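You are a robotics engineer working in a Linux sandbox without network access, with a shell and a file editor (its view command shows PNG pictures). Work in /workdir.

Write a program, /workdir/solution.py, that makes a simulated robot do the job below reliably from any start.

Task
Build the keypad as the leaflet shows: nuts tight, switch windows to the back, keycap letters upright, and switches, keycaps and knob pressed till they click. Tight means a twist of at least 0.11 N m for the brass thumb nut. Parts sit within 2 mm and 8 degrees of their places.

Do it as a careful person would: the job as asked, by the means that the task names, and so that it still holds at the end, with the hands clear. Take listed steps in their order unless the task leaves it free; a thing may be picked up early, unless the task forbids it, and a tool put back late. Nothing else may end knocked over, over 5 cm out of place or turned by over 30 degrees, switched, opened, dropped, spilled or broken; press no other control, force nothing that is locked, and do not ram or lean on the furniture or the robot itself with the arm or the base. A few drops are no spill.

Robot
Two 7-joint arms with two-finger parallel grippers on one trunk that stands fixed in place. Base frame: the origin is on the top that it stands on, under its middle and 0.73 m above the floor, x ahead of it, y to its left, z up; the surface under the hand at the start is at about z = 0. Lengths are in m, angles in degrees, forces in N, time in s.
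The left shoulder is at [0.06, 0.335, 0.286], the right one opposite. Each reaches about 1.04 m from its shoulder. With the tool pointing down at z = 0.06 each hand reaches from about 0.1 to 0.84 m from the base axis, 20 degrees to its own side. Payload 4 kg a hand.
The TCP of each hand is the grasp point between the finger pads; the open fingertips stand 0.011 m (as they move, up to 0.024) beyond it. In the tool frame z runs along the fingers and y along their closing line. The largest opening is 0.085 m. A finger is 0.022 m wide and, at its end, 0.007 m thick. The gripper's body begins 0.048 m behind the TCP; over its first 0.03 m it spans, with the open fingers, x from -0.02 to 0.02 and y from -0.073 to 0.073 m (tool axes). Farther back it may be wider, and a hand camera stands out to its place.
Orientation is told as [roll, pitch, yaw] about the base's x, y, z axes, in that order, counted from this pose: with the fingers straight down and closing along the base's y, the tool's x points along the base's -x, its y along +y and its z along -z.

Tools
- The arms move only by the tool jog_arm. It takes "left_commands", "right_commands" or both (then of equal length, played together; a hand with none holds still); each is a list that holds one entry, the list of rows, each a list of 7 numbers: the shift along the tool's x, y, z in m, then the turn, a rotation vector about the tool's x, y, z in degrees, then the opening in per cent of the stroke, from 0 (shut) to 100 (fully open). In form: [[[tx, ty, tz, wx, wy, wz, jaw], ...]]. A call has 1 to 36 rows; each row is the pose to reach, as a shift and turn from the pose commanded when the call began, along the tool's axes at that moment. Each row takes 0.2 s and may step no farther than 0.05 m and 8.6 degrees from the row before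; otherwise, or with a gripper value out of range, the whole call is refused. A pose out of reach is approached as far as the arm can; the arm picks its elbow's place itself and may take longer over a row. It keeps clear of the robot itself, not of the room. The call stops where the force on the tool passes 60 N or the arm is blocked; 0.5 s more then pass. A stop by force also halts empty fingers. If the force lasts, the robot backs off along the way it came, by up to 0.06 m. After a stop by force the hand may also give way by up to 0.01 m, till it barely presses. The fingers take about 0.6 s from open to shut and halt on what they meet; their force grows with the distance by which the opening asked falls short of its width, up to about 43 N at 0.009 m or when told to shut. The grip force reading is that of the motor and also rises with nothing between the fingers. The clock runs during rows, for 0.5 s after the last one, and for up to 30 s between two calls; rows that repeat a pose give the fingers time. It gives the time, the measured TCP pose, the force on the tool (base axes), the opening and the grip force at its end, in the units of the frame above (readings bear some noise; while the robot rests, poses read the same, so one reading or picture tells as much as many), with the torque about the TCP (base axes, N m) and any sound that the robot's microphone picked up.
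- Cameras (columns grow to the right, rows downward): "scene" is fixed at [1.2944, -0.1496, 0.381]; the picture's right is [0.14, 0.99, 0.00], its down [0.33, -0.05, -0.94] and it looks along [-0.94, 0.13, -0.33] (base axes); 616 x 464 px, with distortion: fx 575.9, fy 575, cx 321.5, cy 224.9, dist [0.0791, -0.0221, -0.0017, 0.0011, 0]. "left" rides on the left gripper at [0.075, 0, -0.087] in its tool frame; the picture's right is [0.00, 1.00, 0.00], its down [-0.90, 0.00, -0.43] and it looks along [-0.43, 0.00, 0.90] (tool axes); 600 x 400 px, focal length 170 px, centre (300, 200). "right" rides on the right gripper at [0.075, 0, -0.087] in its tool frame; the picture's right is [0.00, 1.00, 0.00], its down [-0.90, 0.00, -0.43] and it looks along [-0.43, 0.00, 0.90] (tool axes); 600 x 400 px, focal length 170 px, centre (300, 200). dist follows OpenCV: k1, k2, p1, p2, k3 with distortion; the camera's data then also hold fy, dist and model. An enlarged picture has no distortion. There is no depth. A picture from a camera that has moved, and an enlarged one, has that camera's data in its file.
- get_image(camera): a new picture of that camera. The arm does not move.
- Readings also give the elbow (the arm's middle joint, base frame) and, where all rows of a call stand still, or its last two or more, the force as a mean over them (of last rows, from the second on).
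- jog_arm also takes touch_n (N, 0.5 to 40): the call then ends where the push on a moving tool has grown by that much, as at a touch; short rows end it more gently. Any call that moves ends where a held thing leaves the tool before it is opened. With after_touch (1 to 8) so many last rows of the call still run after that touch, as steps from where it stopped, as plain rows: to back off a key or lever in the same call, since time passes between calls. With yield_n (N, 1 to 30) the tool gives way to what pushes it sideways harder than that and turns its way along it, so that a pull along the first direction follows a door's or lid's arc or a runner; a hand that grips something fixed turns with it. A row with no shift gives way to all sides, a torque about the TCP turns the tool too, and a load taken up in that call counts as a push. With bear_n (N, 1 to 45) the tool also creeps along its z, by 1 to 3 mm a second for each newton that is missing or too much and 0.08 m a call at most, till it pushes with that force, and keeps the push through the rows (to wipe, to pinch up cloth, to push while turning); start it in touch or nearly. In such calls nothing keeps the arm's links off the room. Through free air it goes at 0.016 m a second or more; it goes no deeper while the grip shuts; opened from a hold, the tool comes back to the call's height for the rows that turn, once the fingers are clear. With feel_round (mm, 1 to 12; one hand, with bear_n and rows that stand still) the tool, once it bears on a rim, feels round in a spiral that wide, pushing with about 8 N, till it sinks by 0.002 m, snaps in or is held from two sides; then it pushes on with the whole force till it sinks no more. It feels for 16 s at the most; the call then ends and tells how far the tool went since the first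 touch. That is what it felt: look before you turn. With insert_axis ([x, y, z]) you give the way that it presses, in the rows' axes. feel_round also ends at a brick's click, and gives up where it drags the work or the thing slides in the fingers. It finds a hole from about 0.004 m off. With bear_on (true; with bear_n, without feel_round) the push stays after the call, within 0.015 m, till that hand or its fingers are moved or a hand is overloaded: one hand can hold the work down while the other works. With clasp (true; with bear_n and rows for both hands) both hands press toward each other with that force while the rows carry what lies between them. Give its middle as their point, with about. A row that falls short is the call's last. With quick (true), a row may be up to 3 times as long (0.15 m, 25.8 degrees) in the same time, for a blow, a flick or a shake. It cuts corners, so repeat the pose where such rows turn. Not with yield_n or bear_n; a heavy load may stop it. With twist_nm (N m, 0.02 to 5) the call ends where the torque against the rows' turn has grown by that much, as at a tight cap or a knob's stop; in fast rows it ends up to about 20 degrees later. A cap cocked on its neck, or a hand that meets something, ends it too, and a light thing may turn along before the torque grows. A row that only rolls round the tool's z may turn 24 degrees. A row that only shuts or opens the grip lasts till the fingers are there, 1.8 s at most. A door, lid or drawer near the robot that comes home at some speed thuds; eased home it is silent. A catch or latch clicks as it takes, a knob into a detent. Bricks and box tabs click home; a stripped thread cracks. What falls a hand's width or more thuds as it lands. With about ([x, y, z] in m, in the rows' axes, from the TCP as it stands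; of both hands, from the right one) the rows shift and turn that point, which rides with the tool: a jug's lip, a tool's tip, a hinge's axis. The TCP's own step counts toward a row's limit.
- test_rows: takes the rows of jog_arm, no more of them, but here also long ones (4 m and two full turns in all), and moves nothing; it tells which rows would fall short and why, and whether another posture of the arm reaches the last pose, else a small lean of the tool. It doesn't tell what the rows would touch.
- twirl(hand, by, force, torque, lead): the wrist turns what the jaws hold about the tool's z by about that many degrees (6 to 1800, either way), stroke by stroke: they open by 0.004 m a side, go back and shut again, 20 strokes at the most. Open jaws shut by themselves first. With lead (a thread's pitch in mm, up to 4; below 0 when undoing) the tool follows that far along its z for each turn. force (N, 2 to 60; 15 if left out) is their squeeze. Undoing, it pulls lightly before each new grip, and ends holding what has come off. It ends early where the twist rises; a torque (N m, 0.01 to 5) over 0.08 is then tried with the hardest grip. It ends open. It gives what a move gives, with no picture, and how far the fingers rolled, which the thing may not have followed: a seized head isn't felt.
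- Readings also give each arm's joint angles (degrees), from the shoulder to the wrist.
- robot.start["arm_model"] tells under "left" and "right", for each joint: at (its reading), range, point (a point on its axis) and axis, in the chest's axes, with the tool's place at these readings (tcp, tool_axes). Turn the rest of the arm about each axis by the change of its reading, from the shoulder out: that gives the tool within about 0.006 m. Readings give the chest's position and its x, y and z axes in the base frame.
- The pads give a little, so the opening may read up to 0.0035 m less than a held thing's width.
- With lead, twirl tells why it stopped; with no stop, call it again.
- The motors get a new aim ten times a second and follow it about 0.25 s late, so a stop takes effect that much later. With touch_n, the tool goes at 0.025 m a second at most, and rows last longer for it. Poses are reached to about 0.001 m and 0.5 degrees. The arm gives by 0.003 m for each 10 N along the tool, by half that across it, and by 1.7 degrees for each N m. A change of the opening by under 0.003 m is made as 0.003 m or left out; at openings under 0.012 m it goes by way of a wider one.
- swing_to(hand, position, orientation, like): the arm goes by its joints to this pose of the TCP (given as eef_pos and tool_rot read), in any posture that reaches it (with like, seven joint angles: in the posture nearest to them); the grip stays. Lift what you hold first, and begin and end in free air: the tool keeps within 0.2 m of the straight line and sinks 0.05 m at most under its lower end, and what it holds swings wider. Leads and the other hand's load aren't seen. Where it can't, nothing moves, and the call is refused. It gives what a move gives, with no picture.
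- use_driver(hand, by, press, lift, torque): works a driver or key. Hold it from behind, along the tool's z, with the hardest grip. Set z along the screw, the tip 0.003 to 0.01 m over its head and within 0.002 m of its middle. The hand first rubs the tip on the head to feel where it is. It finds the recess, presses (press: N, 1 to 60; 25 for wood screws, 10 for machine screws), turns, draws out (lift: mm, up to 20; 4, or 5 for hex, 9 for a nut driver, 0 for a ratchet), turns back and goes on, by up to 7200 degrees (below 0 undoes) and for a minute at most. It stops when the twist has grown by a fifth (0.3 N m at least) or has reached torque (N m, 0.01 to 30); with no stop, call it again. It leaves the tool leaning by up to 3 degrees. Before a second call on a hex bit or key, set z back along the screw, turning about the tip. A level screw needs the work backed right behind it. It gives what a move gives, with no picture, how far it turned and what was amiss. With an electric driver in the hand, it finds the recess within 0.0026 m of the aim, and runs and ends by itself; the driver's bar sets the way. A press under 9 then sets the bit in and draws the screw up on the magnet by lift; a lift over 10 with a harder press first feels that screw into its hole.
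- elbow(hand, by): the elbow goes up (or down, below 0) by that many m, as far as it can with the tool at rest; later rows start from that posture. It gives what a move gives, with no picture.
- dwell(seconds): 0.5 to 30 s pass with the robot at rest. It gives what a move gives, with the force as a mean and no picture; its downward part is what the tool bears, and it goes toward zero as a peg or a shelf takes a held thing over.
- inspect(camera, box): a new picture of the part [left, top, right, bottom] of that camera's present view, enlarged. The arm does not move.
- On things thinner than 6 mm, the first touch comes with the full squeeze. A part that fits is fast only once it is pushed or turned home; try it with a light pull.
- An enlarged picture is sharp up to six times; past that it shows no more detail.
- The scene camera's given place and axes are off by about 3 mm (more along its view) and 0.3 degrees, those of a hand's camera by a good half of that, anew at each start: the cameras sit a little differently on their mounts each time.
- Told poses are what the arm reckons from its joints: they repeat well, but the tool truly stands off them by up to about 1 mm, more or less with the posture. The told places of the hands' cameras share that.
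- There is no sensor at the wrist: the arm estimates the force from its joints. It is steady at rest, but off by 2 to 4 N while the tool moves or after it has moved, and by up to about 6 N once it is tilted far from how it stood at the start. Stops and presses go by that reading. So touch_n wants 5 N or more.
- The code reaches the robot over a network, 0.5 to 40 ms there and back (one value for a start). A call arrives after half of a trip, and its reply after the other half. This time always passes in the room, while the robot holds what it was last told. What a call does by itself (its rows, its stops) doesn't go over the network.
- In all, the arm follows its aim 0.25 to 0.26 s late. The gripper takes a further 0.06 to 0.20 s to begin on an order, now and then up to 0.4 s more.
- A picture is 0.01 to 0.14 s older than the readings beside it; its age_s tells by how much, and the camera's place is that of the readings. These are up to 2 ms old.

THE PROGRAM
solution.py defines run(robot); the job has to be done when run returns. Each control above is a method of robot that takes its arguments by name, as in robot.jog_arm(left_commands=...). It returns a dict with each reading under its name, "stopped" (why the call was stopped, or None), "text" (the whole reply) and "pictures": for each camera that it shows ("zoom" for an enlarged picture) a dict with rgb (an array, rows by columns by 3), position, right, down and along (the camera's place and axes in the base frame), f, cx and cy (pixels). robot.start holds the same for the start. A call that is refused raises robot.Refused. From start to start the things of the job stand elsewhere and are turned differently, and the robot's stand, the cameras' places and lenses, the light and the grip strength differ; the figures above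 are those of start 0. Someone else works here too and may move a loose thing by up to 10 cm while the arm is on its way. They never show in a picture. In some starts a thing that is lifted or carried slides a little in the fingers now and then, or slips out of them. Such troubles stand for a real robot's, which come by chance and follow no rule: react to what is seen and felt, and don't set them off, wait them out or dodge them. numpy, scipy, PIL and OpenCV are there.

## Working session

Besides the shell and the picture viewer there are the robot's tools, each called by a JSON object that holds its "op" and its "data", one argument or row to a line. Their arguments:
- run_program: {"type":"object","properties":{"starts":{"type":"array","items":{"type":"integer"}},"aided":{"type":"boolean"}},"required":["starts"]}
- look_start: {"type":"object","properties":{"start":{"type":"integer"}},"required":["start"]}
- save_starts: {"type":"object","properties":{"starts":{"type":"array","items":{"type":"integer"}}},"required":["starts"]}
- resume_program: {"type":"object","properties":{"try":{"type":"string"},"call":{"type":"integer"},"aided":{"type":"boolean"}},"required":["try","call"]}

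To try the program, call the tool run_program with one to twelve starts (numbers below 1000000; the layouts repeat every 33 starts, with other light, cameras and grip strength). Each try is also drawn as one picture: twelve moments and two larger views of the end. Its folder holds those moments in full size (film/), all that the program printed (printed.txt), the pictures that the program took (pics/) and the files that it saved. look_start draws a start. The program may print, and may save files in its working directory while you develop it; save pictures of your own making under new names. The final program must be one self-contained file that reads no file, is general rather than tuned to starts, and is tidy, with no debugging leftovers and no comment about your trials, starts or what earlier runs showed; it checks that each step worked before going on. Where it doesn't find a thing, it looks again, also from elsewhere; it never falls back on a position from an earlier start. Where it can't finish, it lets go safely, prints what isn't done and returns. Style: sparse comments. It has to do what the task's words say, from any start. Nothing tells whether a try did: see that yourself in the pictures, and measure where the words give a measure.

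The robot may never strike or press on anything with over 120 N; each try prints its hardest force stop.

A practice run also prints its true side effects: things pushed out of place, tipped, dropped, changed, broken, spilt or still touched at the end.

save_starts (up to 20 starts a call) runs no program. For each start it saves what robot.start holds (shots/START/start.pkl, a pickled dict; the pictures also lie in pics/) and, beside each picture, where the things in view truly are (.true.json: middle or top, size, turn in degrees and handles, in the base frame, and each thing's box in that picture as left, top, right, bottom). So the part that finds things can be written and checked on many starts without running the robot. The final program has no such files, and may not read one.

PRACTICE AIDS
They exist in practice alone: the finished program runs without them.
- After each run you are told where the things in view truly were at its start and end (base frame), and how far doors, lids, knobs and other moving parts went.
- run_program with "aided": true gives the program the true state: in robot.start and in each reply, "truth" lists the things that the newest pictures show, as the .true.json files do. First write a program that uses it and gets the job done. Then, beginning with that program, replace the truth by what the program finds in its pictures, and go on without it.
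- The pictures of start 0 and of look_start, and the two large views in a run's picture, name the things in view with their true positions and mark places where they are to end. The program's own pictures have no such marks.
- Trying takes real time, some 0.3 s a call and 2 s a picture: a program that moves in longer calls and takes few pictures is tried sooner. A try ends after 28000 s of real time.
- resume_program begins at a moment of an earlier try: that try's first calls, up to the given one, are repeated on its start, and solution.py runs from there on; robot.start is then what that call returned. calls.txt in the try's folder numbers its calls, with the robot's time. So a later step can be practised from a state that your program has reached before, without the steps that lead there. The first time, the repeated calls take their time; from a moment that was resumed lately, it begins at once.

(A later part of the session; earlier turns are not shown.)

{"op": "run_program", "data": {
  "starts": [297,298,299,300,301,302,303,304,305,306,307,308]
}}

```text
start 297: the program ran to its end; ended at 1433 s after 1008 calls; force stops 0; side effects: none; picture: runs/063_start297/film.png
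truly, at the start (base frame, m): keypad base middle [0.442, -0.014, 0.016], turned -15.0 degrees; keypad circuit board middle [0.089, -0.128, 0.018], turned 26.0 degrees; switch plate middle [0.204, 0.035, 0.019], turned 11.0 degrees; brass thumb nut middle [0.184, -0.185, 0.006], turned -55.0 degrees; brass thumb nut middle [0.353, -0.112, 0.006], turned -85.0 degrees; yellow key switch middle [0.489, 0.158, 0.009], turned 149.0 degrees; red key switch middle [0.661, -0.059, 0.009], turned 17.0 degrees; green key switch middle [0.541, 0.06, 0.009], turned -88.0 degrees; blue key switch middle [0.801, -0.065, 0.008], turned -170.0 degrees; purple key switch middle [0.403, 0.07, 0.009], turned 30.0 degrees; yellow keycap middle [0.69, 0.19, 0.005], turned -149.0 degrees; red keycap middle [0.78, -0.132, 0.005], turned -103.0 degrees; green keycap middle [0.605, 0.105, 0.005], turned 150.0 degrees; blue keycap middle [0.595, -0.187, 0.005], turned -89.0 degrees; purple keycap middle [0.513, -0.174, 0.005], turned -171.0 degrees; volume knob middle [0.414, -0.116, 0.008], turned -126.0 degrees
truly, at the end (base frame, m): keypad base middle [0.449, -0.016, 0.016], turned -18.0 degrees; keypad circuit board middle [0.45, -0.016, 0.024], turned -18.0 degrees; switch plate middle [0.45, -0.016, 0.018], turned -18.0 degrees; brass thumb nut middle [0.526, -0.032, 0.027], turned -3.0 degrees; brass thumb nut middle [0.377, 0.015, 0.027], turned -96.0 degrees; yellow key switch middle [0.449, -0.026, 0.022], turned -18.0 degrees; red key switch middle [0.454, -0.008, 0.022], turned -18.0 degrees; green key switch middle [0.431, -0.02, 0.022], turned -18.0 degrees; purple key switch middle [0.497, -0.041, 0.022], turned -18.0 degrees; yellow keycap middle [0.449, -0.026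, 0.033], turned -18.0 degrees; red keycap middle [0.454, -0.008, 0.033], turned -18.0 degrees; green keycap middle [0.431, -0.02, 0.033], turned -17.0 degrees; blue keycap middle [0.467, -0.032, 0.033], turned -18.0 degrees; purple keycap middle [0.497, -0.041, 0.033], turned -17.0 degrees; volume knob middle [0.406, -0.002, 0.031], turned -120.0 degrees; keypad leaflet middle [0.54, 0.321, 0.133], turned 0.0 degrees
the blue switch sits badly in the fingers
the blue switch is not where it should be
the blue switch is not where it should be
the red switch is not where it should be
The keypad is built.

start 298: the program ran to its end; ended at 1091 s after 753 calls; force stops 0; side effects: none; picture: runs/063_start298/film.png
truly, at the start (base frame, m): keypad base middle [0.563, 0.108, 0.016], turned -167.0 degrees; keypad circuit board middle [0.697, 0.148, 0.01], turned 91.0 degrees; switch plate middle [0.785, -0.068, 0.019], turned 177.0 degrees; brass thumb nut middle [0.467, -0.006, 0.006], turned 124.0 degrees; brass thumb nut middle [0.523, 0.011, 0.006], turned -163.0 degrees; yellow key switch middle [0.428, -0.13, 0.009], turned -167.0 degrees; red key switch middle [0.441, 0.14, 0.009], turned 131.0 degrees; green key switch middle [0.543, -0.035, 0.009], turned 38.0 degrees; blue key switch middle [0.211, 0.082, 0.009], turned 108.0 degrees; purple key switch middle [0.613, 0.03, 0.009], turned -116.0 degrees; yellow keycap middle [0.497, -0.09, 0.005], turned -25.0 degrees; red keycap middle [0.285, -0.243, 0.005], turned -61.0 degrees; green keycap middle [0.556, -0.073, 0.005], turned 115.0 degrees; blue keycap middle [0.445, -0.027, 0.005], turned 114.0 degrees; purple keycap middle [0.389, 0.155, 0.005], turned -94.0 degrees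; volume knob middle [0.589, -0.013, 0.008], turned 20.0 degrees
truly, at the end (base frame, m): keypad base middle [0.571, 0.118, 0.016], turned -174.0 degrees; keypad circuit board middle [0.571, 0.117, 0.024], turned -174.0 degrees; switch plate middle [0.571, 0.118, 0.018], turned -174.0 degrees; brass thumb nut middle [0.495, 0.102, 0.027], turned 108.0 degrees; brass thumb nut middle [0.65, 0.118, 0.027], turned -152.0 degrees; yellow key switch middle [0.569, 0.127, 0.022], turned -174.0 degrees; red key switch middle [0.57, 0.108, 0.022], turned -174.0 degrees; green key switch middle [0.587, 0.129, 0.022], turned -174.0 degrees; blue key switch middle [0.55, 0.125, 0.022], turned -174.0 degrees; yellow keycap middle [0.569, 0.127, 0.033], turned -174.0 degrees; red keycap middle [0.57, 0.108, 0.033], turned -174.0 degrees; green keycap middle [0.587, 0.129, 0.033], turned -174.0 degrees; blue keycap middle [0.55, 0.125, 0.033], turned -174.0 degrees; purple keycap middle [0.518, 0.122, 0.033], turned -174.0 degrees; volume knob middle [0.617, 0.122, 0.031], turned 66.0 degrees; board rest middle [0.801, -0.027, 0.008], turned 177.0 degrees
the blue keycap is not where it should be
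The keypad is built.

start 299: the program ran to its end; ended at 1016 s after 755 calls; force stops 0; side effects: none; picture: runs/063_start299/film.png
truly, at the start (base frame, m): keypad base middle [0.617, -0.121, 0.016], turned 164.0 degrees; keypad circuit board middle [0.639, -0.017, 0.01], turned -176.0 degrees; switch plate middle [0.828, -0.14, 0.019], turned 178.0 degrees; brass thumb nut middle [0.841, 0.073, 0.006], turned -5.0 degrees; brass thumb nut middle [0.623, 0.087, 0.006], turned 3.0 degrees; yellow key switch middle [0.376, -0.156, 0.009], turned -8.0 degrees; red key switch middle [0.239, 0.116, 0.009], turned 20.0 degrees; green key switch middle [0.523, 0.126, 0.009], turned -41.0 degrees; blue key switch middle [0.5, 0.013, 0.009], turned 118.0 degrees; purple key switch middle [0.483, -0.111, 0.009], turned 65.0 degrees; yellow keycap middle [0.617, 0.158, 0.005], turned -2.0 degrees; red keycap middle [0.397, -0.114, 0.005], turned 58.0 degrees; green keycap middle [0.465, 0.078, 0.005], turned 141.0 degrees; blue keycap middle [0.281, -0.089, 0.005], turned -118.0 degrees; purple keycap middle [0.295, 0.158, 0.005], turned 91.0 degrees; volume knob middle [0.566, 0.125, 0.008], turned 64.0 degrees
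truly, at the end (base frame, m): keypad base middle [0.436, 0.181, 0.016], turned -147.0 degrees; keypad circuit board middle [0.436, 0.181, 0.024], turned -147.0 degrees; switch plate middle [0.436, 0.181, 0.018], turned -147.0 degrees; brass thumb nut middle [0.506, 0.217, 0.027], turned -62.0 degrees; brass thumb nut middle [0.375, 0.132, 0.027], turned -76.0 degrees; yellow key switch middle [0.429, 0.188, 0.022], turned -147.0 degrees; red key switch middle [0.439, 0.172, 0.022], turned -147.0 degrees; green key switch middle [0.445, 0.199, 0.022], turned -147.0 degrees; blue key switch middle [0.413, 0.178, 0.022], turned -147.0 degrees; purple key switch middle [0.386, 0.161, 0.022], turned -147.0 degrees; yellow keycap middle [0.429, 0.188, 0.033], turned -147.0 degrees; red keycap middle [0.439, 0.172, 0.033], turned -147.0 degrees; green keycap middle [0.445, 0.199, 0.033], turned -147.0 degrees; blue keycap middle [0.413, 0.178, 0.033], turned -147.0 degrees; purple keycap middle [0.386, 0.161, 0.033], turned -147.0 degrees; volume knob middle [0.475, 0.206, 0.031], turned 91.0 degrees
The keypad is built.

start 300: the program ran to its end; ended at 1178 s after 814 calls; force stops 0; side effects: none; picture: runs/063_start300/film.png
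truly, at the start (base frame, m): keypad base middle [0.098, 0.133, 0.016], turned -105.0 degrees; keypad circuit board middle [0.252, 0.178, 0.022], turned -69.0 degrees; switch plate middle [0.361, 0.245, 0.019], turned -73.0 degrees; brass thumb nut middle [0.311, 0.411, 0.006], turned -110.0 degrees; brass thumb nut middle [0.343, 0.113, 0.006], turned -43.0 degrees; yellow key switch middle [0.418, -0.384, 0.009], turned 125.0 degrees; red key switch middle [0.397, -0.275, 0.009], turned -41.0 degrees; green key switch middle [0.371, -0.042, 0.009], turned 2.0 degrees; blue key switch middle [0.246, -0.401, 0.009], turned 92.0 degrees; purple key switch middle [0.461, 0.063, 0.009], turned -169.0 degrees; yellow keycap middle [0.161, -0.077, 0.005], turned -175.0 degrees; red keycap middle [0.365, -0.08, 0.005], turned 161.0 degrees; green keycap middle [0.182, -0.188, 0.005], turned -50.0 degrees; blue keycap middle [0.383, 0.088, 0.005], turned -53.0 degrees; purple keycap middle [0.316, -0.057, 0.005], turned -71.0 degrees; keypad leaflet middle [0.606, 0.042, 0.133], turned -94.0 degrees
truly, at the end (base frame, m): keypad base middle [0.264, 0.025, 0.016], turned 173.0 degrees; keypad circuit board middle [0.265, 0.025, 0.024], turned 173.0 degrees; switch plate middle [0.264, 0.025, 0.018], turned 173.0 degrees; brass thumb nut middle [0.341, 0.007, 0.027], turned 155.0 degrees; brass thumb nut middle [0.186, 0.027, 0.027], turned -66.0 degrees; yellow key switch middle [0.263, 0.035, 0.022], turned 173.0 degrees; red key switch middle [0.261, 0.016, 0.022], turned 173.0 degrees; green key switch middle [0.282, 0.032, 0.022], turned 173.0 degrees; purple key switch middle [0.213, 0.041, 0.022], turned 172.0 degrees; yellow keycap middle [0.263, 0.035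, 0.033], turned 173.0 degrees; red keycap middle [0.261, 0.016, 0.033], turned 173.0 degrees; green keycap middle [0.282, 0.032, 0.033], turned 173.0 degrees; blue keycap middle [0.244, 0.037, 0.033], turned 173.0 degrees; purple keycap middle [0.213, 0.041, 0.033], turned 172.0 degrees; volume knob middle [0.31, 0.02, 0.031], turned 103.0 degrees; board rest middle [0.317, 0.245, 0.008], turned -73.0 degrees
the keypad is not where it was
The keypad is built.

start 301: the program ran to its end; ended at 1493 s after 975 calls; force stops 0; side effects: none; picture: runs/063_start301/film.png
truly, at the start (base frame, m): keypad base middle [0.213, -0.01, 0.016], turned -115.0 degrees; keypad circuit board middle [0.354, -0.053, 0.01], turned -83.0 degrees; switch plate middle [0.292, 0.264, 0.019], turned -107.0 degrees; brass thumb nut middle [0.093, 0.104, 0.006], turned -137.0 degrees; brass thumb nut middle [0.082, 0.02, 0.006], turned 109.0 degrees; yellow key switch middle [0.113, 0.028, 0.007], turned -86.0 degrees; red key switch middle [0.207, -0.388, 0.007], turned 4.0 degrees; green key switch middle [0.422, -0.022, 0.009], turned 170.0 degrees; blue key switch middle [0.301, 0.083, 0.009], turned 179.0 degrees; purple key switch middle [0.319, -0.273, 0.009], turned -168.0 degrees; yellow keycap middle [0.133, -0.272, 0.005], turned 163.0 degrees; red keycap middle [0.153, -0.231, 0.005], turned 131.0 degrees; green keycap middle [0.297, -0.402, 0.005], turned -62.0 degrees; blue keycap middle [0.286, -0.289, 0.019], turned 75.0 degrees; purple keycap middle [0.118, -0.175, 0.005], turned -110.0 degrees; volume knob middle [0.436, 0.243, 0.008], turned 39.0 degrees
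truly, at the end (base frame, m): keypad base middle [0.374, 0.153, 0.016], turned -86.0 degrees; keypad circuit board middle [0.374, 0.153, 0.024], turned -86.0 degrees; switch plate middle [0.375, 0.153, 0.018], turned -86.0 degrees; brass thumb nut middle [0.388, 0.076, 0.027], turned 130.0 degrees; brass thumb nut middle [0.376, 0.231, 0.027], turned -158.0 degrees; yellow key switch middle [0.365, 0.15, 0.022], turned -86.0 degrees; red key switch middle [0.384, 0.152, 0.022], turned -86.0 degrees; green key switch middle [0.364, 0.169, 0.022], turned -85.0 degrees; blue key switch middle [0.367, 0.131, 0.022], turned -85.0 degrees; purple key switch middle [0.369, 0.099, 0.022], turned -85.0 degrees; yellow keycap middle [0.365, 0.15, 0.033], turned -86.0 degrees; red keycap middle [0.384, 0.152, 0.033], turned -85.0 degrees; green keycap middle [0.364, 0.169, 0.033], turned -86.0 degrees; blue keycap middle [0.367, 0.131, 0.033], turned -86.0 degrees; purple keycap middle [0.369, 0.099, 0.033], turned -86.0 degrees; volume knob middle [0.371, 0.199, 0.031], turned -40.0 degrees
the purple switch is not where it should be
the knob is not where it should be
the left arm did not get through
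the knob does not go in
The keypad is built.

start 302: the program ran to its end; ended at 1336 s after 883 calls; force stops 0; side effects: none; picture: runs/063_start302/film.png
truly, at the start (base frame, m): keypad base middle [0.207, -0.155, 0.016], turned 16.0 degrees; keypad circuit board middle [0.202, 0.175, 0.01], turned 101.0 degrees; switch plate middle [0.418, 0.152, 0.019], turned -85.0 degrees; brass thumb nut middle [0.071, 0.162, 0.006], turned -151.0 degrees; brass thumb nut middle [0.258, 0.039, 0.006], turned 93.0 degrees; yellow key switch middle [0.425, -0.297, 0.009], turned 129.0 degrees; red key switch middle [0.433, -0.372, 0.009], turned -88.0 degrees; green key switch middle [0.256, -0.525, 0.009], turned -46.0 degrees; blue key switch middle [0.435, -0.261, 0.009], turned -166.0 degrees; purple key switch middle [0.409, -0.458, 0.009], turned -121.0 degrees; yellow keycap middle [0.148, -0.376, 0.005], turned 121.0 degrees; red keycap middle [0.312, -0.212, 0.005], turned 57.0 degrees; green keycap middle [0.374, -0.123, 0.005], turned -40.0 degrees; blue keycap middle [0.299, -0.56, 0.005], turned 134.0 degrees; purple keycap middle [0.369, -0.363, 0.005], turned -121.0 degrees; volume knob middle [0.316, -0.029, 0.008], turned 168.0 degrees
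truly, at the end (base frame, m): keypad base middle [0.383, 0.009, 0.016], turned 112.0 degrees; keypad circuit board middle [0.383, 0.009, 0.024], turned 112.0 degrees; switch plate middle [0.383, 0.009, 0.018], turned 113.0 degrees; brass thumb nut middle [0.405, -0.066, 0.027], turned 132.0 degrees; brass thumb nut middle [0.346, 0.078, 0.027], turned 82.0 degrees; yellow key switch middle [0.391, 0.015, 0.022], turned 113.0 degrees; red key switch middle [0.374, 0.008, 0.022], turned 112.0 degrees; blue key switch middle [0.384, 0.032, 0.022], turned 113.0 degrees; purple key switch middle [0.372, 0.062, 0.022], turned 113.0 degrees; yellow keycap middle [0.391, 0.015, 0.033], turned 112.0 degrees; red keycap middle [0.374, 0.008, 0.033], turned 112.0 degrees; green keycap middle [0.398, -0.003, 0.033], turned 112.0 degrees; blue keycap middle [0.384, 0.032, 0.033], turned 113.0 degrees; purple keycap middle [0.372, 0.062, 0.033], turned 112.0 degrees; volume knob middle [0.401, -0.033, 0.031], turned 157.0 degrees; keypad leaflet middle [0.572, -0.071, 0.133], turned -89.0 degrees
the red switch is not where it should be
the red switch is not where it should be
the left arm has no free way
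The keypad is built.

start 303: the program ran to its end; ended at 1124 s after 758 calls; force stops 0; side effects: none; picture: runs/063_start303/film.png
truly, at the start (base frame, m): keypad base middle [0.24, 0.149, 0.016], turned 165.0 degrees; keypad circuit board middle [0.284, 0.342, 0.01], turned -82.0 degrees; switch plate middle [0.428, 0.339, 0.019], turned -81.0 degrees; brass thumb nut middle [0.089, 0.187, 0.006], turned 84.0 degrees; brass thumb nut middle [0.428, 0.148, 0.006], turned -151.0 degrees; yellow key switch middle [0.452, 0.036, 0.009], turned -29.0 degrees; red key switch middle [0.184, -0.312, 0.009], turned 8.0 degrees; green key switch middle [0.316, 0.028, 0.009], turned 62.0 degrees; blue key switch middle [0.442, -0.219, 0.009], turned -8.0 degrees; purple key switch middle [0.425, 0.09, 0.009], turned 95.0 degrees; yellow keycap middle [0.106, 0.04, 0.005], turned -169.0 degrees; red keycap middle [0.453, -0.068, 0.005], turned 86.0 degrees; green keycap middle [0.151, 0.034, 0.005], turned 40.0 degrees; blue keycap middle [0.137, -0.105, 0.005], turned -20.0 degrees; purple keycap middle [0.226, -0.09, 0.005], turned 145.0 degrees; volume knob middle [0.103, 0.233, 0.008], turned 82.0 degrees
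truly, at the end (base frame, m): keypad base middle [0.28, 0.135, 0.016], turned -165.0 degrees; keypad circuit board middle [0.281, 0.135, 0.024], turned -164.0 degrees; switch plate middle [0.281, 0.136, 0.018], turned -165.0 degrees; brass thumb nut middle [0.207, 0.107, 0.027], turned 13.0 degrees; brass thumb nut middle [0.358, 0.148, 0.027], turned -162.0 degrees; yellow key switch middle [0.276, 0.144, 0.022], turned -164.0 degrees; green key switch middle [0.295, 0.149, 0.022], turned -165.0 degrees; purple key switch middle [0.227, 0.131, 0.022], turned -164.0 degrees; yellow keycap middle [0.276, 0.144, 0.033], turned -164.0 degrees; red keycap middle [0.281, 0.126, 0.033], turned -165.0 degrees; green keycap middle [0.295, 0.149, 0.033], turned -165.0 degrees; blue keycap middle [0.258, 0.139, 0.033], turned -164.0 degrees; purple keycap middle [0.227, 0.131, 0.033], turned -165.0 degrees; volume knob middle [0.325, 0.148, 0.031], turned 28.0 degrees; board rest middle [0.385, 0.345, 0.008], turned -81.0 degrees; black parts block middle [0.291, -0.102, 0.007], turned -93.0 degrees
The keypad is built.

start 304: the program ran to its end; ended at 1006 s after 716 calls; force stops 0; side effects: none; picture: runs/063_start304/film.png
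truly, at the start (base frame, m): keypad base middle [0.492, -0.061, 0.016], turned 4.0 degrees; keypad circuit board middle [0.234, -0.148, 0.01], turned -21.0 degrees; switch plate middle [0.211, 0.033, 0.019], turned 26.0 degrees; brass thumb nut middle [0.333, -0.052, 0.006], turned 109.0 degrees; brass thumb nut middle [0.465, 0.002, 0.006], turned -146.0 degrees; yellow key switch middle [0.817, 0.132, 0.009], turned 92.0 degrees; red key switch middle [0.653, 0.14, 0.009], turned 153.0 degrees; blue key switch middle [0.403, 0.132, 0.009], turned -83.0 degrees; purple key switch middle [0.524, 0.049, 0.009], turned 115.0 degrees; yellow keycap middle [0.459, 0.088, 0.005], turned 97.0 degrees; red keycap middle [0.658, -0.174, 0.005], turned -162.0 degrees; green keycap middle [0.569, 0.033, 0.005], turned 79.0 degrees; blue keycap middle [0.639, 0.072, 0.019], turned -49.0 degrees; purple keycap middle [0.687, 0.058, 0.019], turned 49.0 degrees; volume knob middle [0.488, -0.238, 0.008], turned 158.0 degrees; keypad leaflet middle [0.438, 0.295, 0.133], turned -5.0 degrees
truly, at the end (base frame, m): keypad base middle [0.488, -0.064, 0.016], turned -2.0 degrees; keypad circuit board middle [0.489, -0.064, 0.024], turned -2.0 degrees; switch plate middle [0.488, -0.064, 0.018], turned -2.0 degrees; brass thumb nut middle [0.411, -0.053, 0.027], turned 97.0 degrees; brass thumb nut middle [0.567, -0.059, 0.027], turned -177.0 degrees; yellow key switch middle [0.49, -0.074, 0.022], turned -2.0 degrees; red key switch middle [0.491, -0.055, 0.022], turned -2.0 degrees; green key switch middle [0.471, -0.073, 0.022], turned -2.0 degrees; blue key switch middle [0.509, -0.074, 0.022], turned -2.0 degrees; purple key switch middle [0.541, -0.076, 0.022], turned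 -2.0 degrees; yellow keycap middle [0.49, -0.074, 0.033], turned -2.0 degrees; red keycap middle [0.491, -0.055, 0.033], turned -2.0 degrees; green keycap middle [0.471, -0.073, 0.033], turned -2.0 degrees; blue keycap middle [0.509, -0.074, 0.033], turned -2.0 degrees; purple keycap middle [0.541, -0.076, 0.033], turned -2.0 degrees; volume knob middle [0.443, -0.062, 0.031], turned -131.0 degrees
The keypad is built.

start 305: the program ran to its end; ended at 2083 s after 1618 calls; force stops 0; side effects: kp pallet was pushed out of place; picture: runs/063_start305/film.png
truly, at the start (base frame, m): keypad base middle [0.682, 0.178, 0.016], turned -36.0 degrees; keypad circuit board middle [0.694, 0.025, 0.01], turned 173.0 degrees; switch plate middle [0.9, -0.002, 0.019], turned -167.0 degrees; brass thumb nut middle [0.753, -0.038, 0.006], turned 166.0 degrees; brass thumb nut middle [0.532, -0.037, 0.006], turned 21.0 degrees; yellow key switch middle [0.175, -0.038, 0.009], turned -155.0 degrees; red key switch middle [0.516, 0.081, 0.009], turned -40.0 degrees; green key switch middle [0.355, -0.099, 0.009], turned -108.0 degrees; blue key switch middle [0.525, 0.117, 0.009], turned -72.0 degrees; purple key switch middle [0.495, 0.17, 0.009], turned 1.0 degrees; yellow keycap middle [0.563, 0.017, 0.005], turned 21.0 degrees; red keycap middle [0.286, -0.119, 0.005], turned 16.0 degrees; green keycap middle [0.66, -0.087, 0.005], turned -173.0 degrees; blue keycap middle [0.196, 0.066, 0.005], turned 154.0 degrees; purple keycap middle [0.435, 0.087, 0.005], turned 62.0 degrees; volume knob middle [0.611, -0.096, 0.008], turned -22.0 degrees
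truly, at the end (base frame, m): keypad base middle [0.61, 0.015, 0.016], turned -152.0 degrees; keypad circuit board middle [0.61, 0.015, 0.024], turned -151.0 degrees; switch plate middle [0.61, 0.015, 0.018], turned -151.0 degrees; brass thumb nut middle [0.682, 0.045, 0.031], turned 107.0 degrees; brass thumb nut middle [0.545, -0.03, 0.027], turned -123.0 degrees; yellow key switch middle [0.156, -0.041, 0.008], turned -1.0 degrees; red key switch middle [0.352, 0.226, 0.008], turned 151.0 degrees; green key switch middle [0.349, -0.114, 0.008], turned 68.0 degrees; blue key switch middle [0.546, 0.132, 0.008], turned -51.0 degrees; purple key switch middle [0.508, 0.192, 0.008], turned -30.0 degrees; yellow keycap middle [0.7, 0.056, 0.005], turned 29.0 degrees; red keycap middle [0.286, -0.119, 0.005], turned 16.0 degrees; green keycap middle [0.67, -0.058, 0.005], turned 168.0 degrees; blue keycap middle [0.196, 0.066, 0.005], turned 154.0 degrees; purple keycap middle [0.543, 0.086, 0.005], turned 147.0 degrees; volume knob middle [0.626, -0.045, 0.008], turned 3.0 degrees
the keypad is not where it was
the keypad is not where it was
the keypad is not where it was
the left nut is not where it should be
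the keypad is not where it was
the keypad is not where it was
the keypad is not where it was
the keypad is not where it was
the left nut is not where it should be
the left nut is not where it should be
the left nut is not where it should be
no hand can take the left nut
the keypad is not where it was
the keypad is not where it was
the fingers met something at the left nut
no hand can take the left nut
no hand can take the left nut
the left nut is not to be found
Not done: left nut, green switch, yellow switch, blue switch, red switch, purple switch, green keycap, yellow keycap, blue keycap, red keycap, purple keycap, knob.

start 306: the program ran to its end; ended at 1286 s after 850 calls; force stops 0; side effects: none; picture: runs/063_start306/film.png
truly, at the start (base frame, m): keypad base middle [0.17, 0.144, 0.016], turned 92.0 degrees; keypad circuit board middle [0.258, 0.408, 0.01], turned 127.0 degrees; switch plate middle [0.382, 0.24, 0.019], turned -90.0 degrees; brass thumb nut middle [0.328, 0.049, 0.006], turned 41.0 degrees; brass thumb nut middle [0.162, 0.281, 0.006], turned 153.0 degrees; yellow key switch middle [0.138, -0.027, 0.009], turned 79.0 degrees; red key switch middle [0.394, -0.398, 0.009], turned 172.0 degrees; green key switch middle [0.202, 0.005, 0.009], turned 48.0 degrees; blue key switch middle [0.357, -0.033, 0.009], turned 46.0 degrees; purple key switch middle [0.453, -0.158, 0.009], turned -62.0 degrees; yellow keycap middle [0.267, 0.006, 0.005], turned -131.0 degrees; red keycap middle [0.284, -0.444, 0.005], turned -140.0 degrees; green keycap middle [0.295, 0.139, 0.005], turned 172.0 degrees; blue keycap middle [0.425, -0.295, 0.005], turned 159.0 degrees; purple keycap middle [0.223, -0.114, 0.005], turned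 -110.0 degrees; volume knob middle [0.219, -0.076, 0.008], turned 42.0 degrees
truly, at the end (base frame, m): keypad base middle [0.358, -0.169, 0.016], turned 111.0 degrees; keypad circuit board middle [0.358, -0.169, 0.024], turned 111.0 degrees; switch plate middle [0.358, -0.169, 0.018], turned 111.0 degrees; brass thumb nut middle [0.379, -0.245, 0.027], turned -54.0 degrees; brass thumb nut middle [0.322, -0.099, 0.027], turned 151.0 degrees; yellow key switch middle [0.366, -0.164, 0.022], turned 111.0 degrees; red key switch middle [0.349, -0.171, 0.022], turned 111.0 degrees; green key switch middle [0.373, -0.182, 0.022], turned 111.0 degrees; blue key switch middle [0.36, -0.146, 0.022], turned 111.0 degrees; purple key switch middle [0.348, -0.116, 0.022], turned 111.0 degrees; yellow keycap middle [0.366, -0.164, 0.033], turned 111.0 degrees; red keycap middle [0.349, -0.171, 0.033], turned 111.0 degrees; green keycap middle [0.373, -0.182, 0.033], turned 111.0 degrees; blue keycap middle [0.36, -0.146, 0.033], turned 111.0 degrees; purple keycap middle [0.348, -0.116, 0.033], turned 111.0 degrees; volume knob middle [0.375, -0.212, 0.031], turned 2.0 degrees
no hand can take the purple keycap
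The keypad is built.

start 307: the program ran to its end; ended at 1198 s after 842 calls; force stops 0; side effects: none; picture: runs/063_start307/film.png
truly, at the start (base frame, m): keypad base middle [0.136, 0.148, 0.016], turned 26.0 degrees; keypad circuit board middle [0.422, 0.043, 0.01], turned 89.0 degrees; switch plate middle [0.284, 0.333, 0.019], turned -99.0 degrees; brass thumb nut middle [0.401, 0.24, 0.006], turned -48.0 degrees; brass thumb nut middle [0.363, 0.024, 0.006], turned -6.0 degrees; yellow key switch middle [0.235, -0.123, 0.009], turned 7.0 degrees; red key switch middle [0.229, -0.297, 0.009], turned 145.0 degrees; green key switch middle [0.228, -0.228, 0.009], turned -66.0 degrees; blue key switch middle [0.44, -0.096, 0.009], turned 149.0 degrees; purple key switch middle [0.474, 0.048, 0.009], turned -128.0 degrees; yellow keycap middle [0.083, -0.076, 0.005], turned -152.0 degrees; red keycap middle [0.154, -0.068, 0.005], turned -13.0 degrees; green keycap middle [0.318, 0.109, 0.005], turned 171.0 degrees; blue keycap middle [0.401, -0.141, 0.005], turned -126.0 degrees; volume knob middle [0.384, 0.431, 0.008], turned -28.0 degrees; black parts block middle [0.305, -0.15, 0.007], turned -90.0 degrees
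truly, at the end (base frame, m): keypad base middle [0.502, -0.238, 0.016], turned -27.0 degrees; keypad circuit board middle [0.503, -0.238, 0.024], turned -27.0 degrees; switch plate middle [0.502, -0.239, 0.018], turned -27.0 degrees; brass thumb nut middle [0.575, -0.267, 0.027], turned -109.0 degrees; brass thumb nut middle [0.437, -0.196, 0.027], turned 13.0 degrees; purple key switch middle [0.545, -0.271, 0.022], turned -27.0 degrees; yellow keycap middle [0.5, -0.248, 0.033], turned -27.0 degrees; red keycap middle [0.508, -0.231, 0.033], turned -27.0 degrees; green keycap middle [0.483, -0.239, 0.033], turned -27.0 degrees; blue keycap middle [0.517, -0.257, 0.033], turned -27.0 degrees; purple keycap middle [0.545, -0.271, 0.033], turned -27.0 degrees; volume knob middle [0.462, -0.217, 0.031], turned -72.0 degrees; black parts block middle [0.305, -0.15, 0.007], turned -90.0 degrees; keypad leaflet middle [0.601, 0.07, 0.133], turned -89.0 degrees
the plate is not where it should be
no hand can take the plate
no hand can take the plate
The keypad is built.

start 308: the program ran to its end; ended at 1215 s after 806 calls; force stops 0; side effects: none; picture: runs/063_start308/film.png
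truly, at the start (base frame, m): keypad base middle [0.479, -0.104, 0.016], turned -82.0 degrees; keypad circuit board middle [0.223, -0.159, 0.01], turned -54.0 degrees; switch plate middle [0.27, 0.107, 0.019], turned -9.0 degrees; brass thumb nut middle [0.456, 0.098, 0.006], turned 70.0 degrees; yellow key switch middle [0.701, 0.069, 0.009], turned 141.0 degrees; red key switch middle [0.822, -0.067, 0.009], turned 103.0 degrees; green key switch middle [0.823, 0.068, 0.009], turned 20.0 degrees; blue key switch middle [0.469, 0.143, 0.009], turned 177.0 degrees; purple key switch middle [0.699, -0.132, 0.009], turned 84.0 degrees; yellow keycap middle [0.566, -0.03, 0.005], turned 41.0 degrees; red keycap middle [0.604, -0.107, 0.005], turned 38.0 degrees; green keycap middle [0.485, 0.03, 0.005], turned -51.0 degrees; blue keycap middle [0.769, 0.137, 0.005], turned -69.0 degrees; purple keycap middle [0.648, -0.153, 0.005], turned -14.0 degrees; volume knob middle [0.396, -0.03, 0.008], turned 74.0 degrees; keypad leaflet middle [0.523, 0.276, 0.133], turned 1.0 degrees
truly, at the end (base frame, m): keypad base middle [0.477, -0.092, 0.016], turned -95.0 degrees; keypad circuit board middle [0.477, -0.092, 0.024], turned -95.0 degrees; switch plate middle [0.477, -0.092, 0.018], turned -95.0 degrees; brass thumb nut middle [0.492, -0.015, 0.027], turned -155.0 degrees; brass thumb nut middle [0.478, -0.17, 0.027], turned 24.0 degrees; yellow key switch middle [0.467, -0.093, 0.022], turned -95.0 degrees; red key switch middle [0.486, -0.094, 0.022], turned -95.0 degrees; blue key switch middle [0.465, -0.112, 0.022], turned -95.0 degrees; purple key switch middle [0.463, -0.143, 0.022], turned -96.0 degrees; yellow keycap middle [0.467, -0.093, 0.033], turned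 -95.0 degrees; red keycap middle [0.486, -0.094, 0.033], turned -95.0 degrees; green keycap middle [0.469, -0.074, 0.033], turned -95.0 degrees; blue keycap middle [0.465, -0.112, 0.033], turned -95.0 degrees; purple keycap middle [0.463, -0.143, 0.033], turned -95.0 degrees; volume knob middle [0.481, -0.046, 0.031], turned 54.0 degrees; board rest middle [0.25, 0.068, 0.008], turned -9.0 degrees
the left nut is not where it should be
the green switch sits badly in the fingers
The keypad is built.
```

View /workdir/runs/063_start305/film.png

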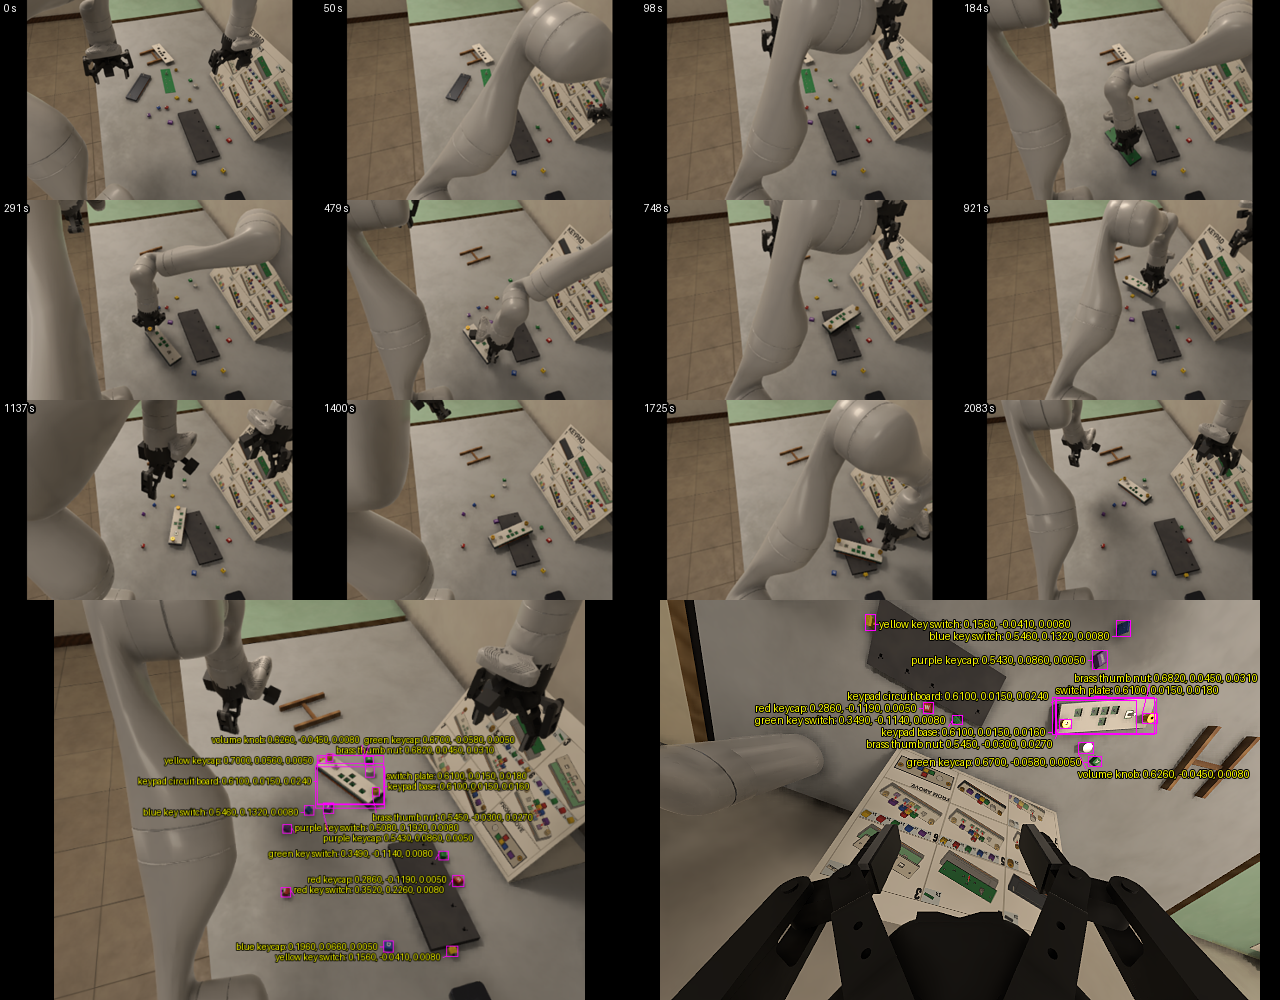

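```bash
cd /workdir; cat runs/063_start305/printed.txt; ls runs/063_start305 runs/063_start305/film; ls runs/063_start305/pics | wc -l; cat dev/seq.py; head -5 runs/063_start305/calls.txt; wc -l dev/src/*.py
```

```text
the keypad is not where it was
the keypad is not where it was
the keypad is not where it was
the left nut is not where it should be
the keypad is not where it was
the keypad is not where it was
the keypad is not where it was
the keypad is not where it was
the left nut is not where it should be
the left nut is not where it should be
the left nut is not where it should be
no hand can take the left nut
the keypad is not where it was
the keypad is not where it was
the fingers met something at the left nut
no hand can take the left nut
no hand can take the left nut
the left nut is not to be found
Not done: left nut, green switch, yellow switch, blue switch, red switch, purple switch, green keycap, yellow keycap, blue keycap, red keycap, purple keycap, knob.
runs/063_start305:
calls.txt
film
film.png
pics
printed.txt
solution.py

runs/063_start305/film:
00_0s.png
01_50s.png
02_98s.png
03_184s.png
04_291s.png
05_479s.png
06_748s.png
07_921s.png
08_1137s.png
09_1400s.png
10_1725s.png
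11_2083s.png
1200
import sys,glob,json,os
d=glob.glob('/workdir/runs/%03d_start%s'%(int(sys.argv[1].split('_')[0]),sys.argv[1].split('_')[1]))[0]
C=[l.split() for l in open(d+'/calls.txt')]
P=sorted(glob.glob(d+'/pics/*_zoom.json'),key=lambda f:int(os.path.basename(f).split('_')[0]))
a,b=map(int,sys.argv[2:4]);t=0;ins=[c for c in C if c[3]=='inspect'];m=dict(zip([c[0] for c in ins],P))
if len(P)!=len(ins): print(len(P),len(ins))
for c in C:
    dt=float(c[1])-t;t=float(c[1])
    if a<=int(c[0])<=b:
        if c[3]=='inspect':
            j=json.load(open(m[c[0]]));print('| %s=%s'%(c[0],os.path.basename(m[c[0]])[:-10]),[round(x*100) for x in j['position']],end=' ')
        else: print(c[3][0]+('%.1f'%dt if c[3][0]!='j' else ''),end=' ')
1 2.5 s jog_arm
2 3.6 s jog_arm
3 6.0 s swing_to
4 6.9 s jog_arm
5 10.6 s swing_to
   108 dev/src/00_head.py
    61 dev/src/05_boxes.py
   131 dev/src/10_shape.py
   203 dev/src/15_parts.py
   252 dev/src/20_fit.py
   117 dev/src/25_chart.py
   241 dev/src/30_arm.py
   144 dev/src/40_bench.py
   246 dev/src/45_survey.py
   252 dev/src/50_handle.py
   321 dev/src/60_build.py
  2076 total
```

```bash
cd /workdir/dev; cat src/60_build.py
```

```text
# ---------------------------------------------------------------- the assembly

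SEATED = 2.3 * MM
TRIES = 30
EASY = 3.5


class Builder(Handler):
    def sight_keypad(self, arm, views, without=None):
        """Measures anew where the keypad stands, as this arm reckons it; gives its shape."""
        shape, screens = Shape(0), []
        for part in self.parts:
            if part.done and part is not without:
                shape.join(part.detail, part.seat[:3, 3])
                if part.kind == "plate":
                    shape.above(BASE_TOP + 3)
            elif part.mounted:
                screens += [(part.shape, shift(z=z) @ part.at) for z in (0, part.proud)]
        shape.done()
        for view in views if arm.load else ():
            for box in placed(view.tool @ arm.hold, arm.load.bulk, MM):
                view.cover(hull(box))
        near = [shift(x * MM, y * MM) for x, y in ((0, 0), (0, 2), (0, -2), (2, 0), (-2, 0))]
        far = [nudged(np.eye(4), np.radians([0, 0, 0, 0, 0, -yaw]), np.array([*stud, 0]) * MM)
               for yaw in (2, 4, 6) for stud in STUDS] + [shift(x * MM, y * MM) for x in (4, -4) for y in (4, -4)]
        best = 0, None
        for k, start in enumerate(near + far):
            if best[0] < (0.85 if k < len(near) else 0.75):
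                best = max(best, fit(shape, self.base.at, views, (3, 3, 0.01, 0.01, 0.01, 2), 2 * MM, screens=screens,
                                     start=self.base.at @ start)[::-1], key=first)
        self.base.known = best[0] > 0.5
        if not self.base.known:
            raise Trouble("the keypad is not where it was")
        self.set_keypad(best[1])
        return shape

    def set_keypad(self, T):
        for part in self.parts:
            if part.mounted:
                part.at = None if T is None else T @ part.seat

    def find_keypad(self):
        top, T = [part for part in self.parts[:3] if part.mounted][-1], self.base.at
        self.set_keypad(None)
        top.at, top.known = T @ top.seat, False
        try:
            self.find(top)
            T, self.base.known = flat(*top.at[:2, 3], 0, heading(top.at)), True
        finally:
            self.set_keypad(T)

    def seat_views(self, arm, part):
        return [arm.look(apply(self.base.at, point), zoom) for point, zoom in ((part.seat[:3, 3], 5), (0.02 * Z, 3))]

    def side_views(self, arm):
        """Pictures of the keypad from both sides, past the long part in the hand."""
        start = arm.aim
        for y in (0.055, -0.045):
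            for x in (0, 0.03, -0.03):
                T = pose(self.base.at[:3, :3] @ (x, y, 0)) @ start
                joints = arm.follow(arm.joints, T)
                if arm.leeway(joints).min() > 1 and clearance(arm.bulk(joints), self.obstacles()) > 0.006:
                    arm.move(T)
                    break
            yield from (arm.look(apply(self.base.at, np.array([*stud, 20]) * MM), 4) for stud in STUDS)

    def height(self, arm, part):
        """How far a mounted part is seen to stand over its seat."""
        views, before = self.seat_views(arm, part), self.base.at
        shape = self.sight_keypad(arm, views, part)
        fits = [(*fit(part.detail, shift(z=z) @ keypad @ part.seat, views, (0.2, 1, 2, 0.5, 0.5, 2), 1.5 * MM,
                      arm.tool[:3, :3], [(shape, keypad)]), keypad)
                for keypad in [self.base.at] + [before] * (not part.small) for z in {0, part.proud / 2, part.proud}]
        T, agreement, keypad = max(fits, key=itemgetter(1))
        self.set_keypad(keypad)
        if agreement < 0.4:
            raise part.missing(part.at)
        return (T - part.at)[2, 3]

    def line_up(self, arm, seat):
        """The tool pose that puts the held part on a seat, from fresh pictures of both."""
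        views = self.seat_views(arm, arm.load) if arm.load.small else list(self.side_views(arm))
        self.sight_keypad(arm, views)
        arm.move(shift(z=0.025) @ self.base.at @ seat @ inv(arm.hold))
        view = self.check_hold(arm)
        arm.hold = inv(arm.tool) @ way_round(arm.load, arm.tool @ arm.hold, view)
        return self.base.at @ seat @ inv(arm.hold)

    def lower(self, arm, goal):
        """Lets the held part down, rubbing it round if it rides on a rim; tells whether it went in."""
        part, top, rubbing, arm.clicked = arm.load, 0.023, [], False
        for radius, slack in np.array([(1, 1), (1.7, 1.3), (2.4, 1.5), (0, 1.7)]) * MM:
            arm.jog(rubbing + [shift(z=z) @ goal for z in np.linspace(top, part.proud - 2.5 * MM, 12)], touch_n=15)
            height = (arm.tool - goal)[2, 3]
            if arm.clicked or height < part.proud + slack * (3 if part.kind == "knob" else 1):
                return True
            above, top = (height - MM, height - 2 * MM) if part.small else (0.018, 0.011)
            rubbing = [shift(r * np.cos(6 * a), r * np.sin(6 * a), z) @ goal @ turn(Z, 500 * r * np.sin(4 * a))
                       for a, z in np.linspace((0, above), (np.pi, top), 24) for r in [radius * np.sin(a)]]
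            arm.move(rubbing[0] if radius else UP @ goal, 0.008)
        return False

    def mount(self, arm):
        """Puts the held part on its seat, or aside if the grip won't do."""
        part = arm.load
        harmless_fall = shift(z=0 if part.small else MM)
        for _ in range(3):
            stance = self.seating(arm, part, harmless_fall @ inv(arm.hold), arm.width)
            if not stance:
                return self.put_aside(arm)
            self.tried.append(stance.at @ stance.grip)
            self.approach(arm, UP @ stance.at @ stance.grip, stance.joints)
            goal = self.line_up(arm, inv(self.base.at) @ stance.at)
            if apart(arm.aim, goal)[1] > 7:
                arm.move(shift(z=0.02) @ arm.aim)
            elif self.lower(arm, goal):
                break
        else:
            raise Trouble(f"the {part.name} does not go in")
        if part.snaps:
            self.press(arm)
        # Some push is kept till the fingers are open, so that they don't pull the part back out.
        arm.move(shift(z=(arm.tool - goal)[2, 3] - 1.5 * MM) @ goal, 0.002)
        self.let_go(arm, self.base.at @ part.seat, MM if part.small else PLAY)
        part.mounted, part.clicked = True, part.snaps and arm.clicked
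        part.done = part.clicked or self.height(arm, part) < SEATED and not part.proud

    def press(self, arm):
        """Pushes down ever harder, till something has clicked."""
        for _ in range(9):
            if not arm.clicked and arm.read("contact_force")[2] < 46:
                arm.move(shift(z=-3.5 * MM) @ arm.aim, 0.002)

    def push_home(self, part):
        """Tells by touch whether a part is down on its seat; a push fit is pressed first and must have clicked."""
        self.free_hands()
        stance = self.poking(part, self.arms, [(0.04 * (not part.small), 0.012 * (not part.small), part.top)], [0])
        if not stance:
            raise Trouble(f"no hand can press the {part.name}")
        arm, tool = stance.arm, stance.at @ stance.grip
        arm.clicked = False
        self.poke(stance, -3 * MM)
        if part.snaps:
            self.press(arm)
        down = abs((arm.tool - tool)[2, 3] + 0.6 * MM) < (SEATED if part.kind == "nut" else 1.5 * MM)
        arm.move(UP @ tool, 0.008)
        if not part.snaps:
            return down
        part.clicked = arm.clicked or part.clicked and down
        return part.clicked

    def turnings(self, nut, choices=1, margin=0.02):
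        """Ways to turn a nut: a cost, a stance, half a stroke, and a stance in which the other hand bars the keypad's way."""
        yaws, width, end = np.arange(0, 360, 15), nut.widths[0], np.sign(nut.seat[0, 3])
        options, obstacles = [], self.obstacles(nut)
        grips = np.array([shift(z=0.006 + fingertip(width)) @ turn(Z, yaw) @ DOWN for yaw in yaws])
        tools, hand = np.array([nut.at @ grips, UP @ nut.at @ grips]), hand_bulk(width + 2 * PLAY, width)
        free = [clearance(placed(T, hand), obstacles) > 2 * MM for T in tools.swapaxes(0, 1)]
        room = np.min(np.where(free, 90, np.minimum(np.abs(wrap(yaws[:, None] - yaws)), 90)), 1) - 15
        for arm, most in itertools.product(self.arms, (75, 45)):
            cost, joints = arm.reach(*tools)
            half = np.minimum(np.minimum(room, most), arm.leeway(joints)[:, 6] - 25)
            cost += np.where(half < 45, np.inf, (75 - half) / 20 + 1 - end * grips[:, 0, 0]) + self.staleness(tools[0], 0.01)
            options += [((rank, cost[k]), Stance(cost[k], arm, nut.at, grips[k], width, PLAY, joints[k]), half[k])
                        for rank, k in enumerate(np.argsort(cost)[:2 * choices:2]) if cost[k] < np.inf]
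        beside = [end * np.array([-x, y, 0]) * MM + 4 * MM * Z for x in (72, 40) for y in (41, 47)]
        for _, stance, half in sorted(options, key=first):
            swept = stance.arm.bulk(stance.joints + np.outer(np.linspace(-half, half, 7), np.eye(7)[6]), hand)
            if clearance(stance.arm.bulk(stance.joints, []), obstacles) < 0.01:
                continue
            self.fixtures["hand"] = joined(placed(np.array([np.eye(4), UP]), swept, margin))
            barring = self.poking(self.base, [self.other(stance.arm)], beside, (15, 30, 45))
            del self.fixtures["hand"]
            if barring:
                crossed = stance.arm.side * (apply(barring.at @ barring.grip, -WRIST * Z) - nut.at[:3, 3])[1]
                yield stance.cost + barring.cost + 20 * max(crossed + 0.05, 0), stance, half, barring

    def screw(self, nut):
        """Runs a nut down and tightens it; tells whether it is tight and on the plate."""
        plans = list(self.turnings(nut, 2)) or list(self.turnings(nut, 8, 0.012))
        if not plans:
            raise Trouble(f"no hand can turn the {nut.name}")
        _, (_, arm, _, grip, width, play, joints), half, barring = min(plans, key=first)
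        self.tried += [nut.at @ grip, barring.at @ barring.grip]
        self.poke(barring, 4 * MM)
        barring.arm.busy = True
        arm.grip(width + 2 * play)
        self.approach(arm, UP @ nut.at @ grip, joints)
        to_go = 360 * (min(self.height(arm, nut) - 0.5 * MM, nut.proud) / PITCH - 0.25)
        arm.roll(-half)
        arm.move(nut.at @ grip @ turn(Z, -half), 0.005, touch_n=15)
        tight = False
        while not tight and to_go > -1500:
            before = nut.at
            if to_go > 0:
                arm.spin(2 * half, width - 5 * MM)
            else:
                tight = arm.tighten(2 * half)
            to_go -= half * (4 if to_go > 0 else 2)
            self.sight_keypad(arm, self.seat_views(arm, nut))
            if apart(before, nut.at)[1] > 2:
                to_go = min(to_go, 0)
            arm.move(nut.at @ grip @ turn(Z, -half))
        arm.move(UP @ arm.aim)
        return tight and (self.height(arm, nut) < SEATED or self.push_home(nut))

    def awkwardness(self, T):
        """The cost of the hardest step with the base at this pose; inf if the hands can't do every step there."""
        kept = [part.at for part in self.parts], self.fixtures, self.tried
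        self.fixtures = {name: placed(np.eye(4), boxes, 5 * MM * (name not in ("block", "rest")))
                         for name, boxes in self.fixtures.items()}
        self.base.at, self.tried, worst = T, [], EASY
        for part in self.parts[1:]:
            seatings = (self.seating(arm, part, part.grips[k], part.widths[k])
                        for k in np.flatnonzero(part.straight & (part.costs < 2.5)) for arm in self.arms)
            if worst < np.inf and not any(seatings):
                worst = np.inf
            part.at, least = T @ part.seat, np.inf
            if worst < np.inf and part.kind == "nut":
                for cost, *_ in self.turnings(part):
                    if (least := min(least, cost)) < worst:
                        break
                worst = max(worst, least)
        for part, at in zip(self.parts, kept[0]):
            part.at = at
        self.fixtures, self.tried = kept[1:]
        return worst - EASY

    def advance(self, part):
        """Takes the next step with a part."""
        self.free_hands()
        if "block" not in self.fixtures:
            self.survey()
        if self.base.mounted and not self.base.known:
            self.find_keypad()
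        if part.mounted and part.kind == "nut":
            part.done = self.screw(part)
        elif part.mounted:
            part.mounted = part.done = self.push_home(part)
            if not part.done:
                self.forget(part)
        elif part is self.base:
            self.find(part)
            part.mounted = part.done = min(self.awkwardness(part.at), TRIES / 2) < part.tries
            if not part.done:
                self.put_aside(self.pick(part), self.awkwardness)
        else:
            self.find(part)
            self.mount(self.pick(part))

    def free_hands(self):
        """Draws the hands back from the work and from each other, and lays down what they hold."""
        for arm in sorted(self.arms, key=lambda arm: arm.busy):
            if arm.busy or clearance(arm.bulk(arm.joints), self.obstacles()) < 0.008:
                if not arm.load and arm.opening > arm.asked + 2 * MM:
                    arm.grip(arm.opening + PLAY)
                arm.move(UP @ arm.aim if arm.load or arm.busy else arm.aim @ BACK, 0.008)
            arm.busy, other = False, self.other(arm)
            if other.busy:
                with suppress(Trouble):
                    self.park(arm, placed(UP @ UP, other.bulk(other.joints)))
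        for arm in self.arms:
            if arm.load:
                self.put_aside(arm)

    def next_part(self):
        """The first part that still needs work. A push fit beside which a pop was heard does so anew."""
        pressed = [part for part in self.parts[:4:-1] if part.mounted]
        for arm in self.arms:
            if arm.popped_at is not None and pressed:
                min(pressed, key=lambda part: norm((part.at[:3, 3] - arm.popped_at)[:2]).round(4)).done = False
            arm.popped_at = None
        waiting = [part for part in self.parts if not part.done and not (part.mounted and part.tries >= TRIES)]
        return waiting[0] if waiting and waiting[0].tries < TRIES else None

    def attempt(self, step, *arguments):
        """Whatever goes wrong in a step is told, and the work goes on from what is known."""
        try:
            step(*arguments)
        except Exception as trouble:
            print(trouble)

    def withdraw(self, arm):
        if arm.load:
            arm.move(shift(z=-arm.aim[2, 3]) @ arm.aim, 0.005, touch_n=10)
            self.let_go(arm, arm.tool @ arm.hold, PLAY)
        if lowest(arm.bulk(arm.joints)) < 0.12:
            self.park(arm, bulk(3000, 3000, (0, 100)))

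    def look_over(self):
        """A last look at the whole keypad: a part that isn't seen on its seat needs work anew."""
        self.free_hands()
        arm = self.vantage(self.base.middle, 0.26)
        self.sight_keypad(arm, self.views(arm, self.base, self.base.at))
        for part in self.parts:
            if part.kind in ("keycap", "knob"):
                T, quality = self.compare(arm, part)
                part.done = quality > 0.4 and norm((T - part.at)[:2, 3]) < 6 * MM

    def build(self):
        looks = 0
        while part := self.next_part():
            part.tries += 1
            if part.tries == 1:
                self.tried = []
            self.attempt(self.advance, part)
            if all(part.done for part in self.parts) and (looks := looks + 1) < 3:
                self.attempt(self.look_over)

    def finish(self):
        self.attempt(self.free_hands)
        for arm in sorted(self.arms, key=lambda arm: not arm.load):
            self.attempt(self.withdraw, arm)
        undone = [part.name for part in self.parts if not part.done]
        print(f"Not done: {', '.join(undone)}." if undone else "The keypad is built.")


def run(robot):
    builder = Builder(robot)
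    builder.build()
    builder.finish()
```

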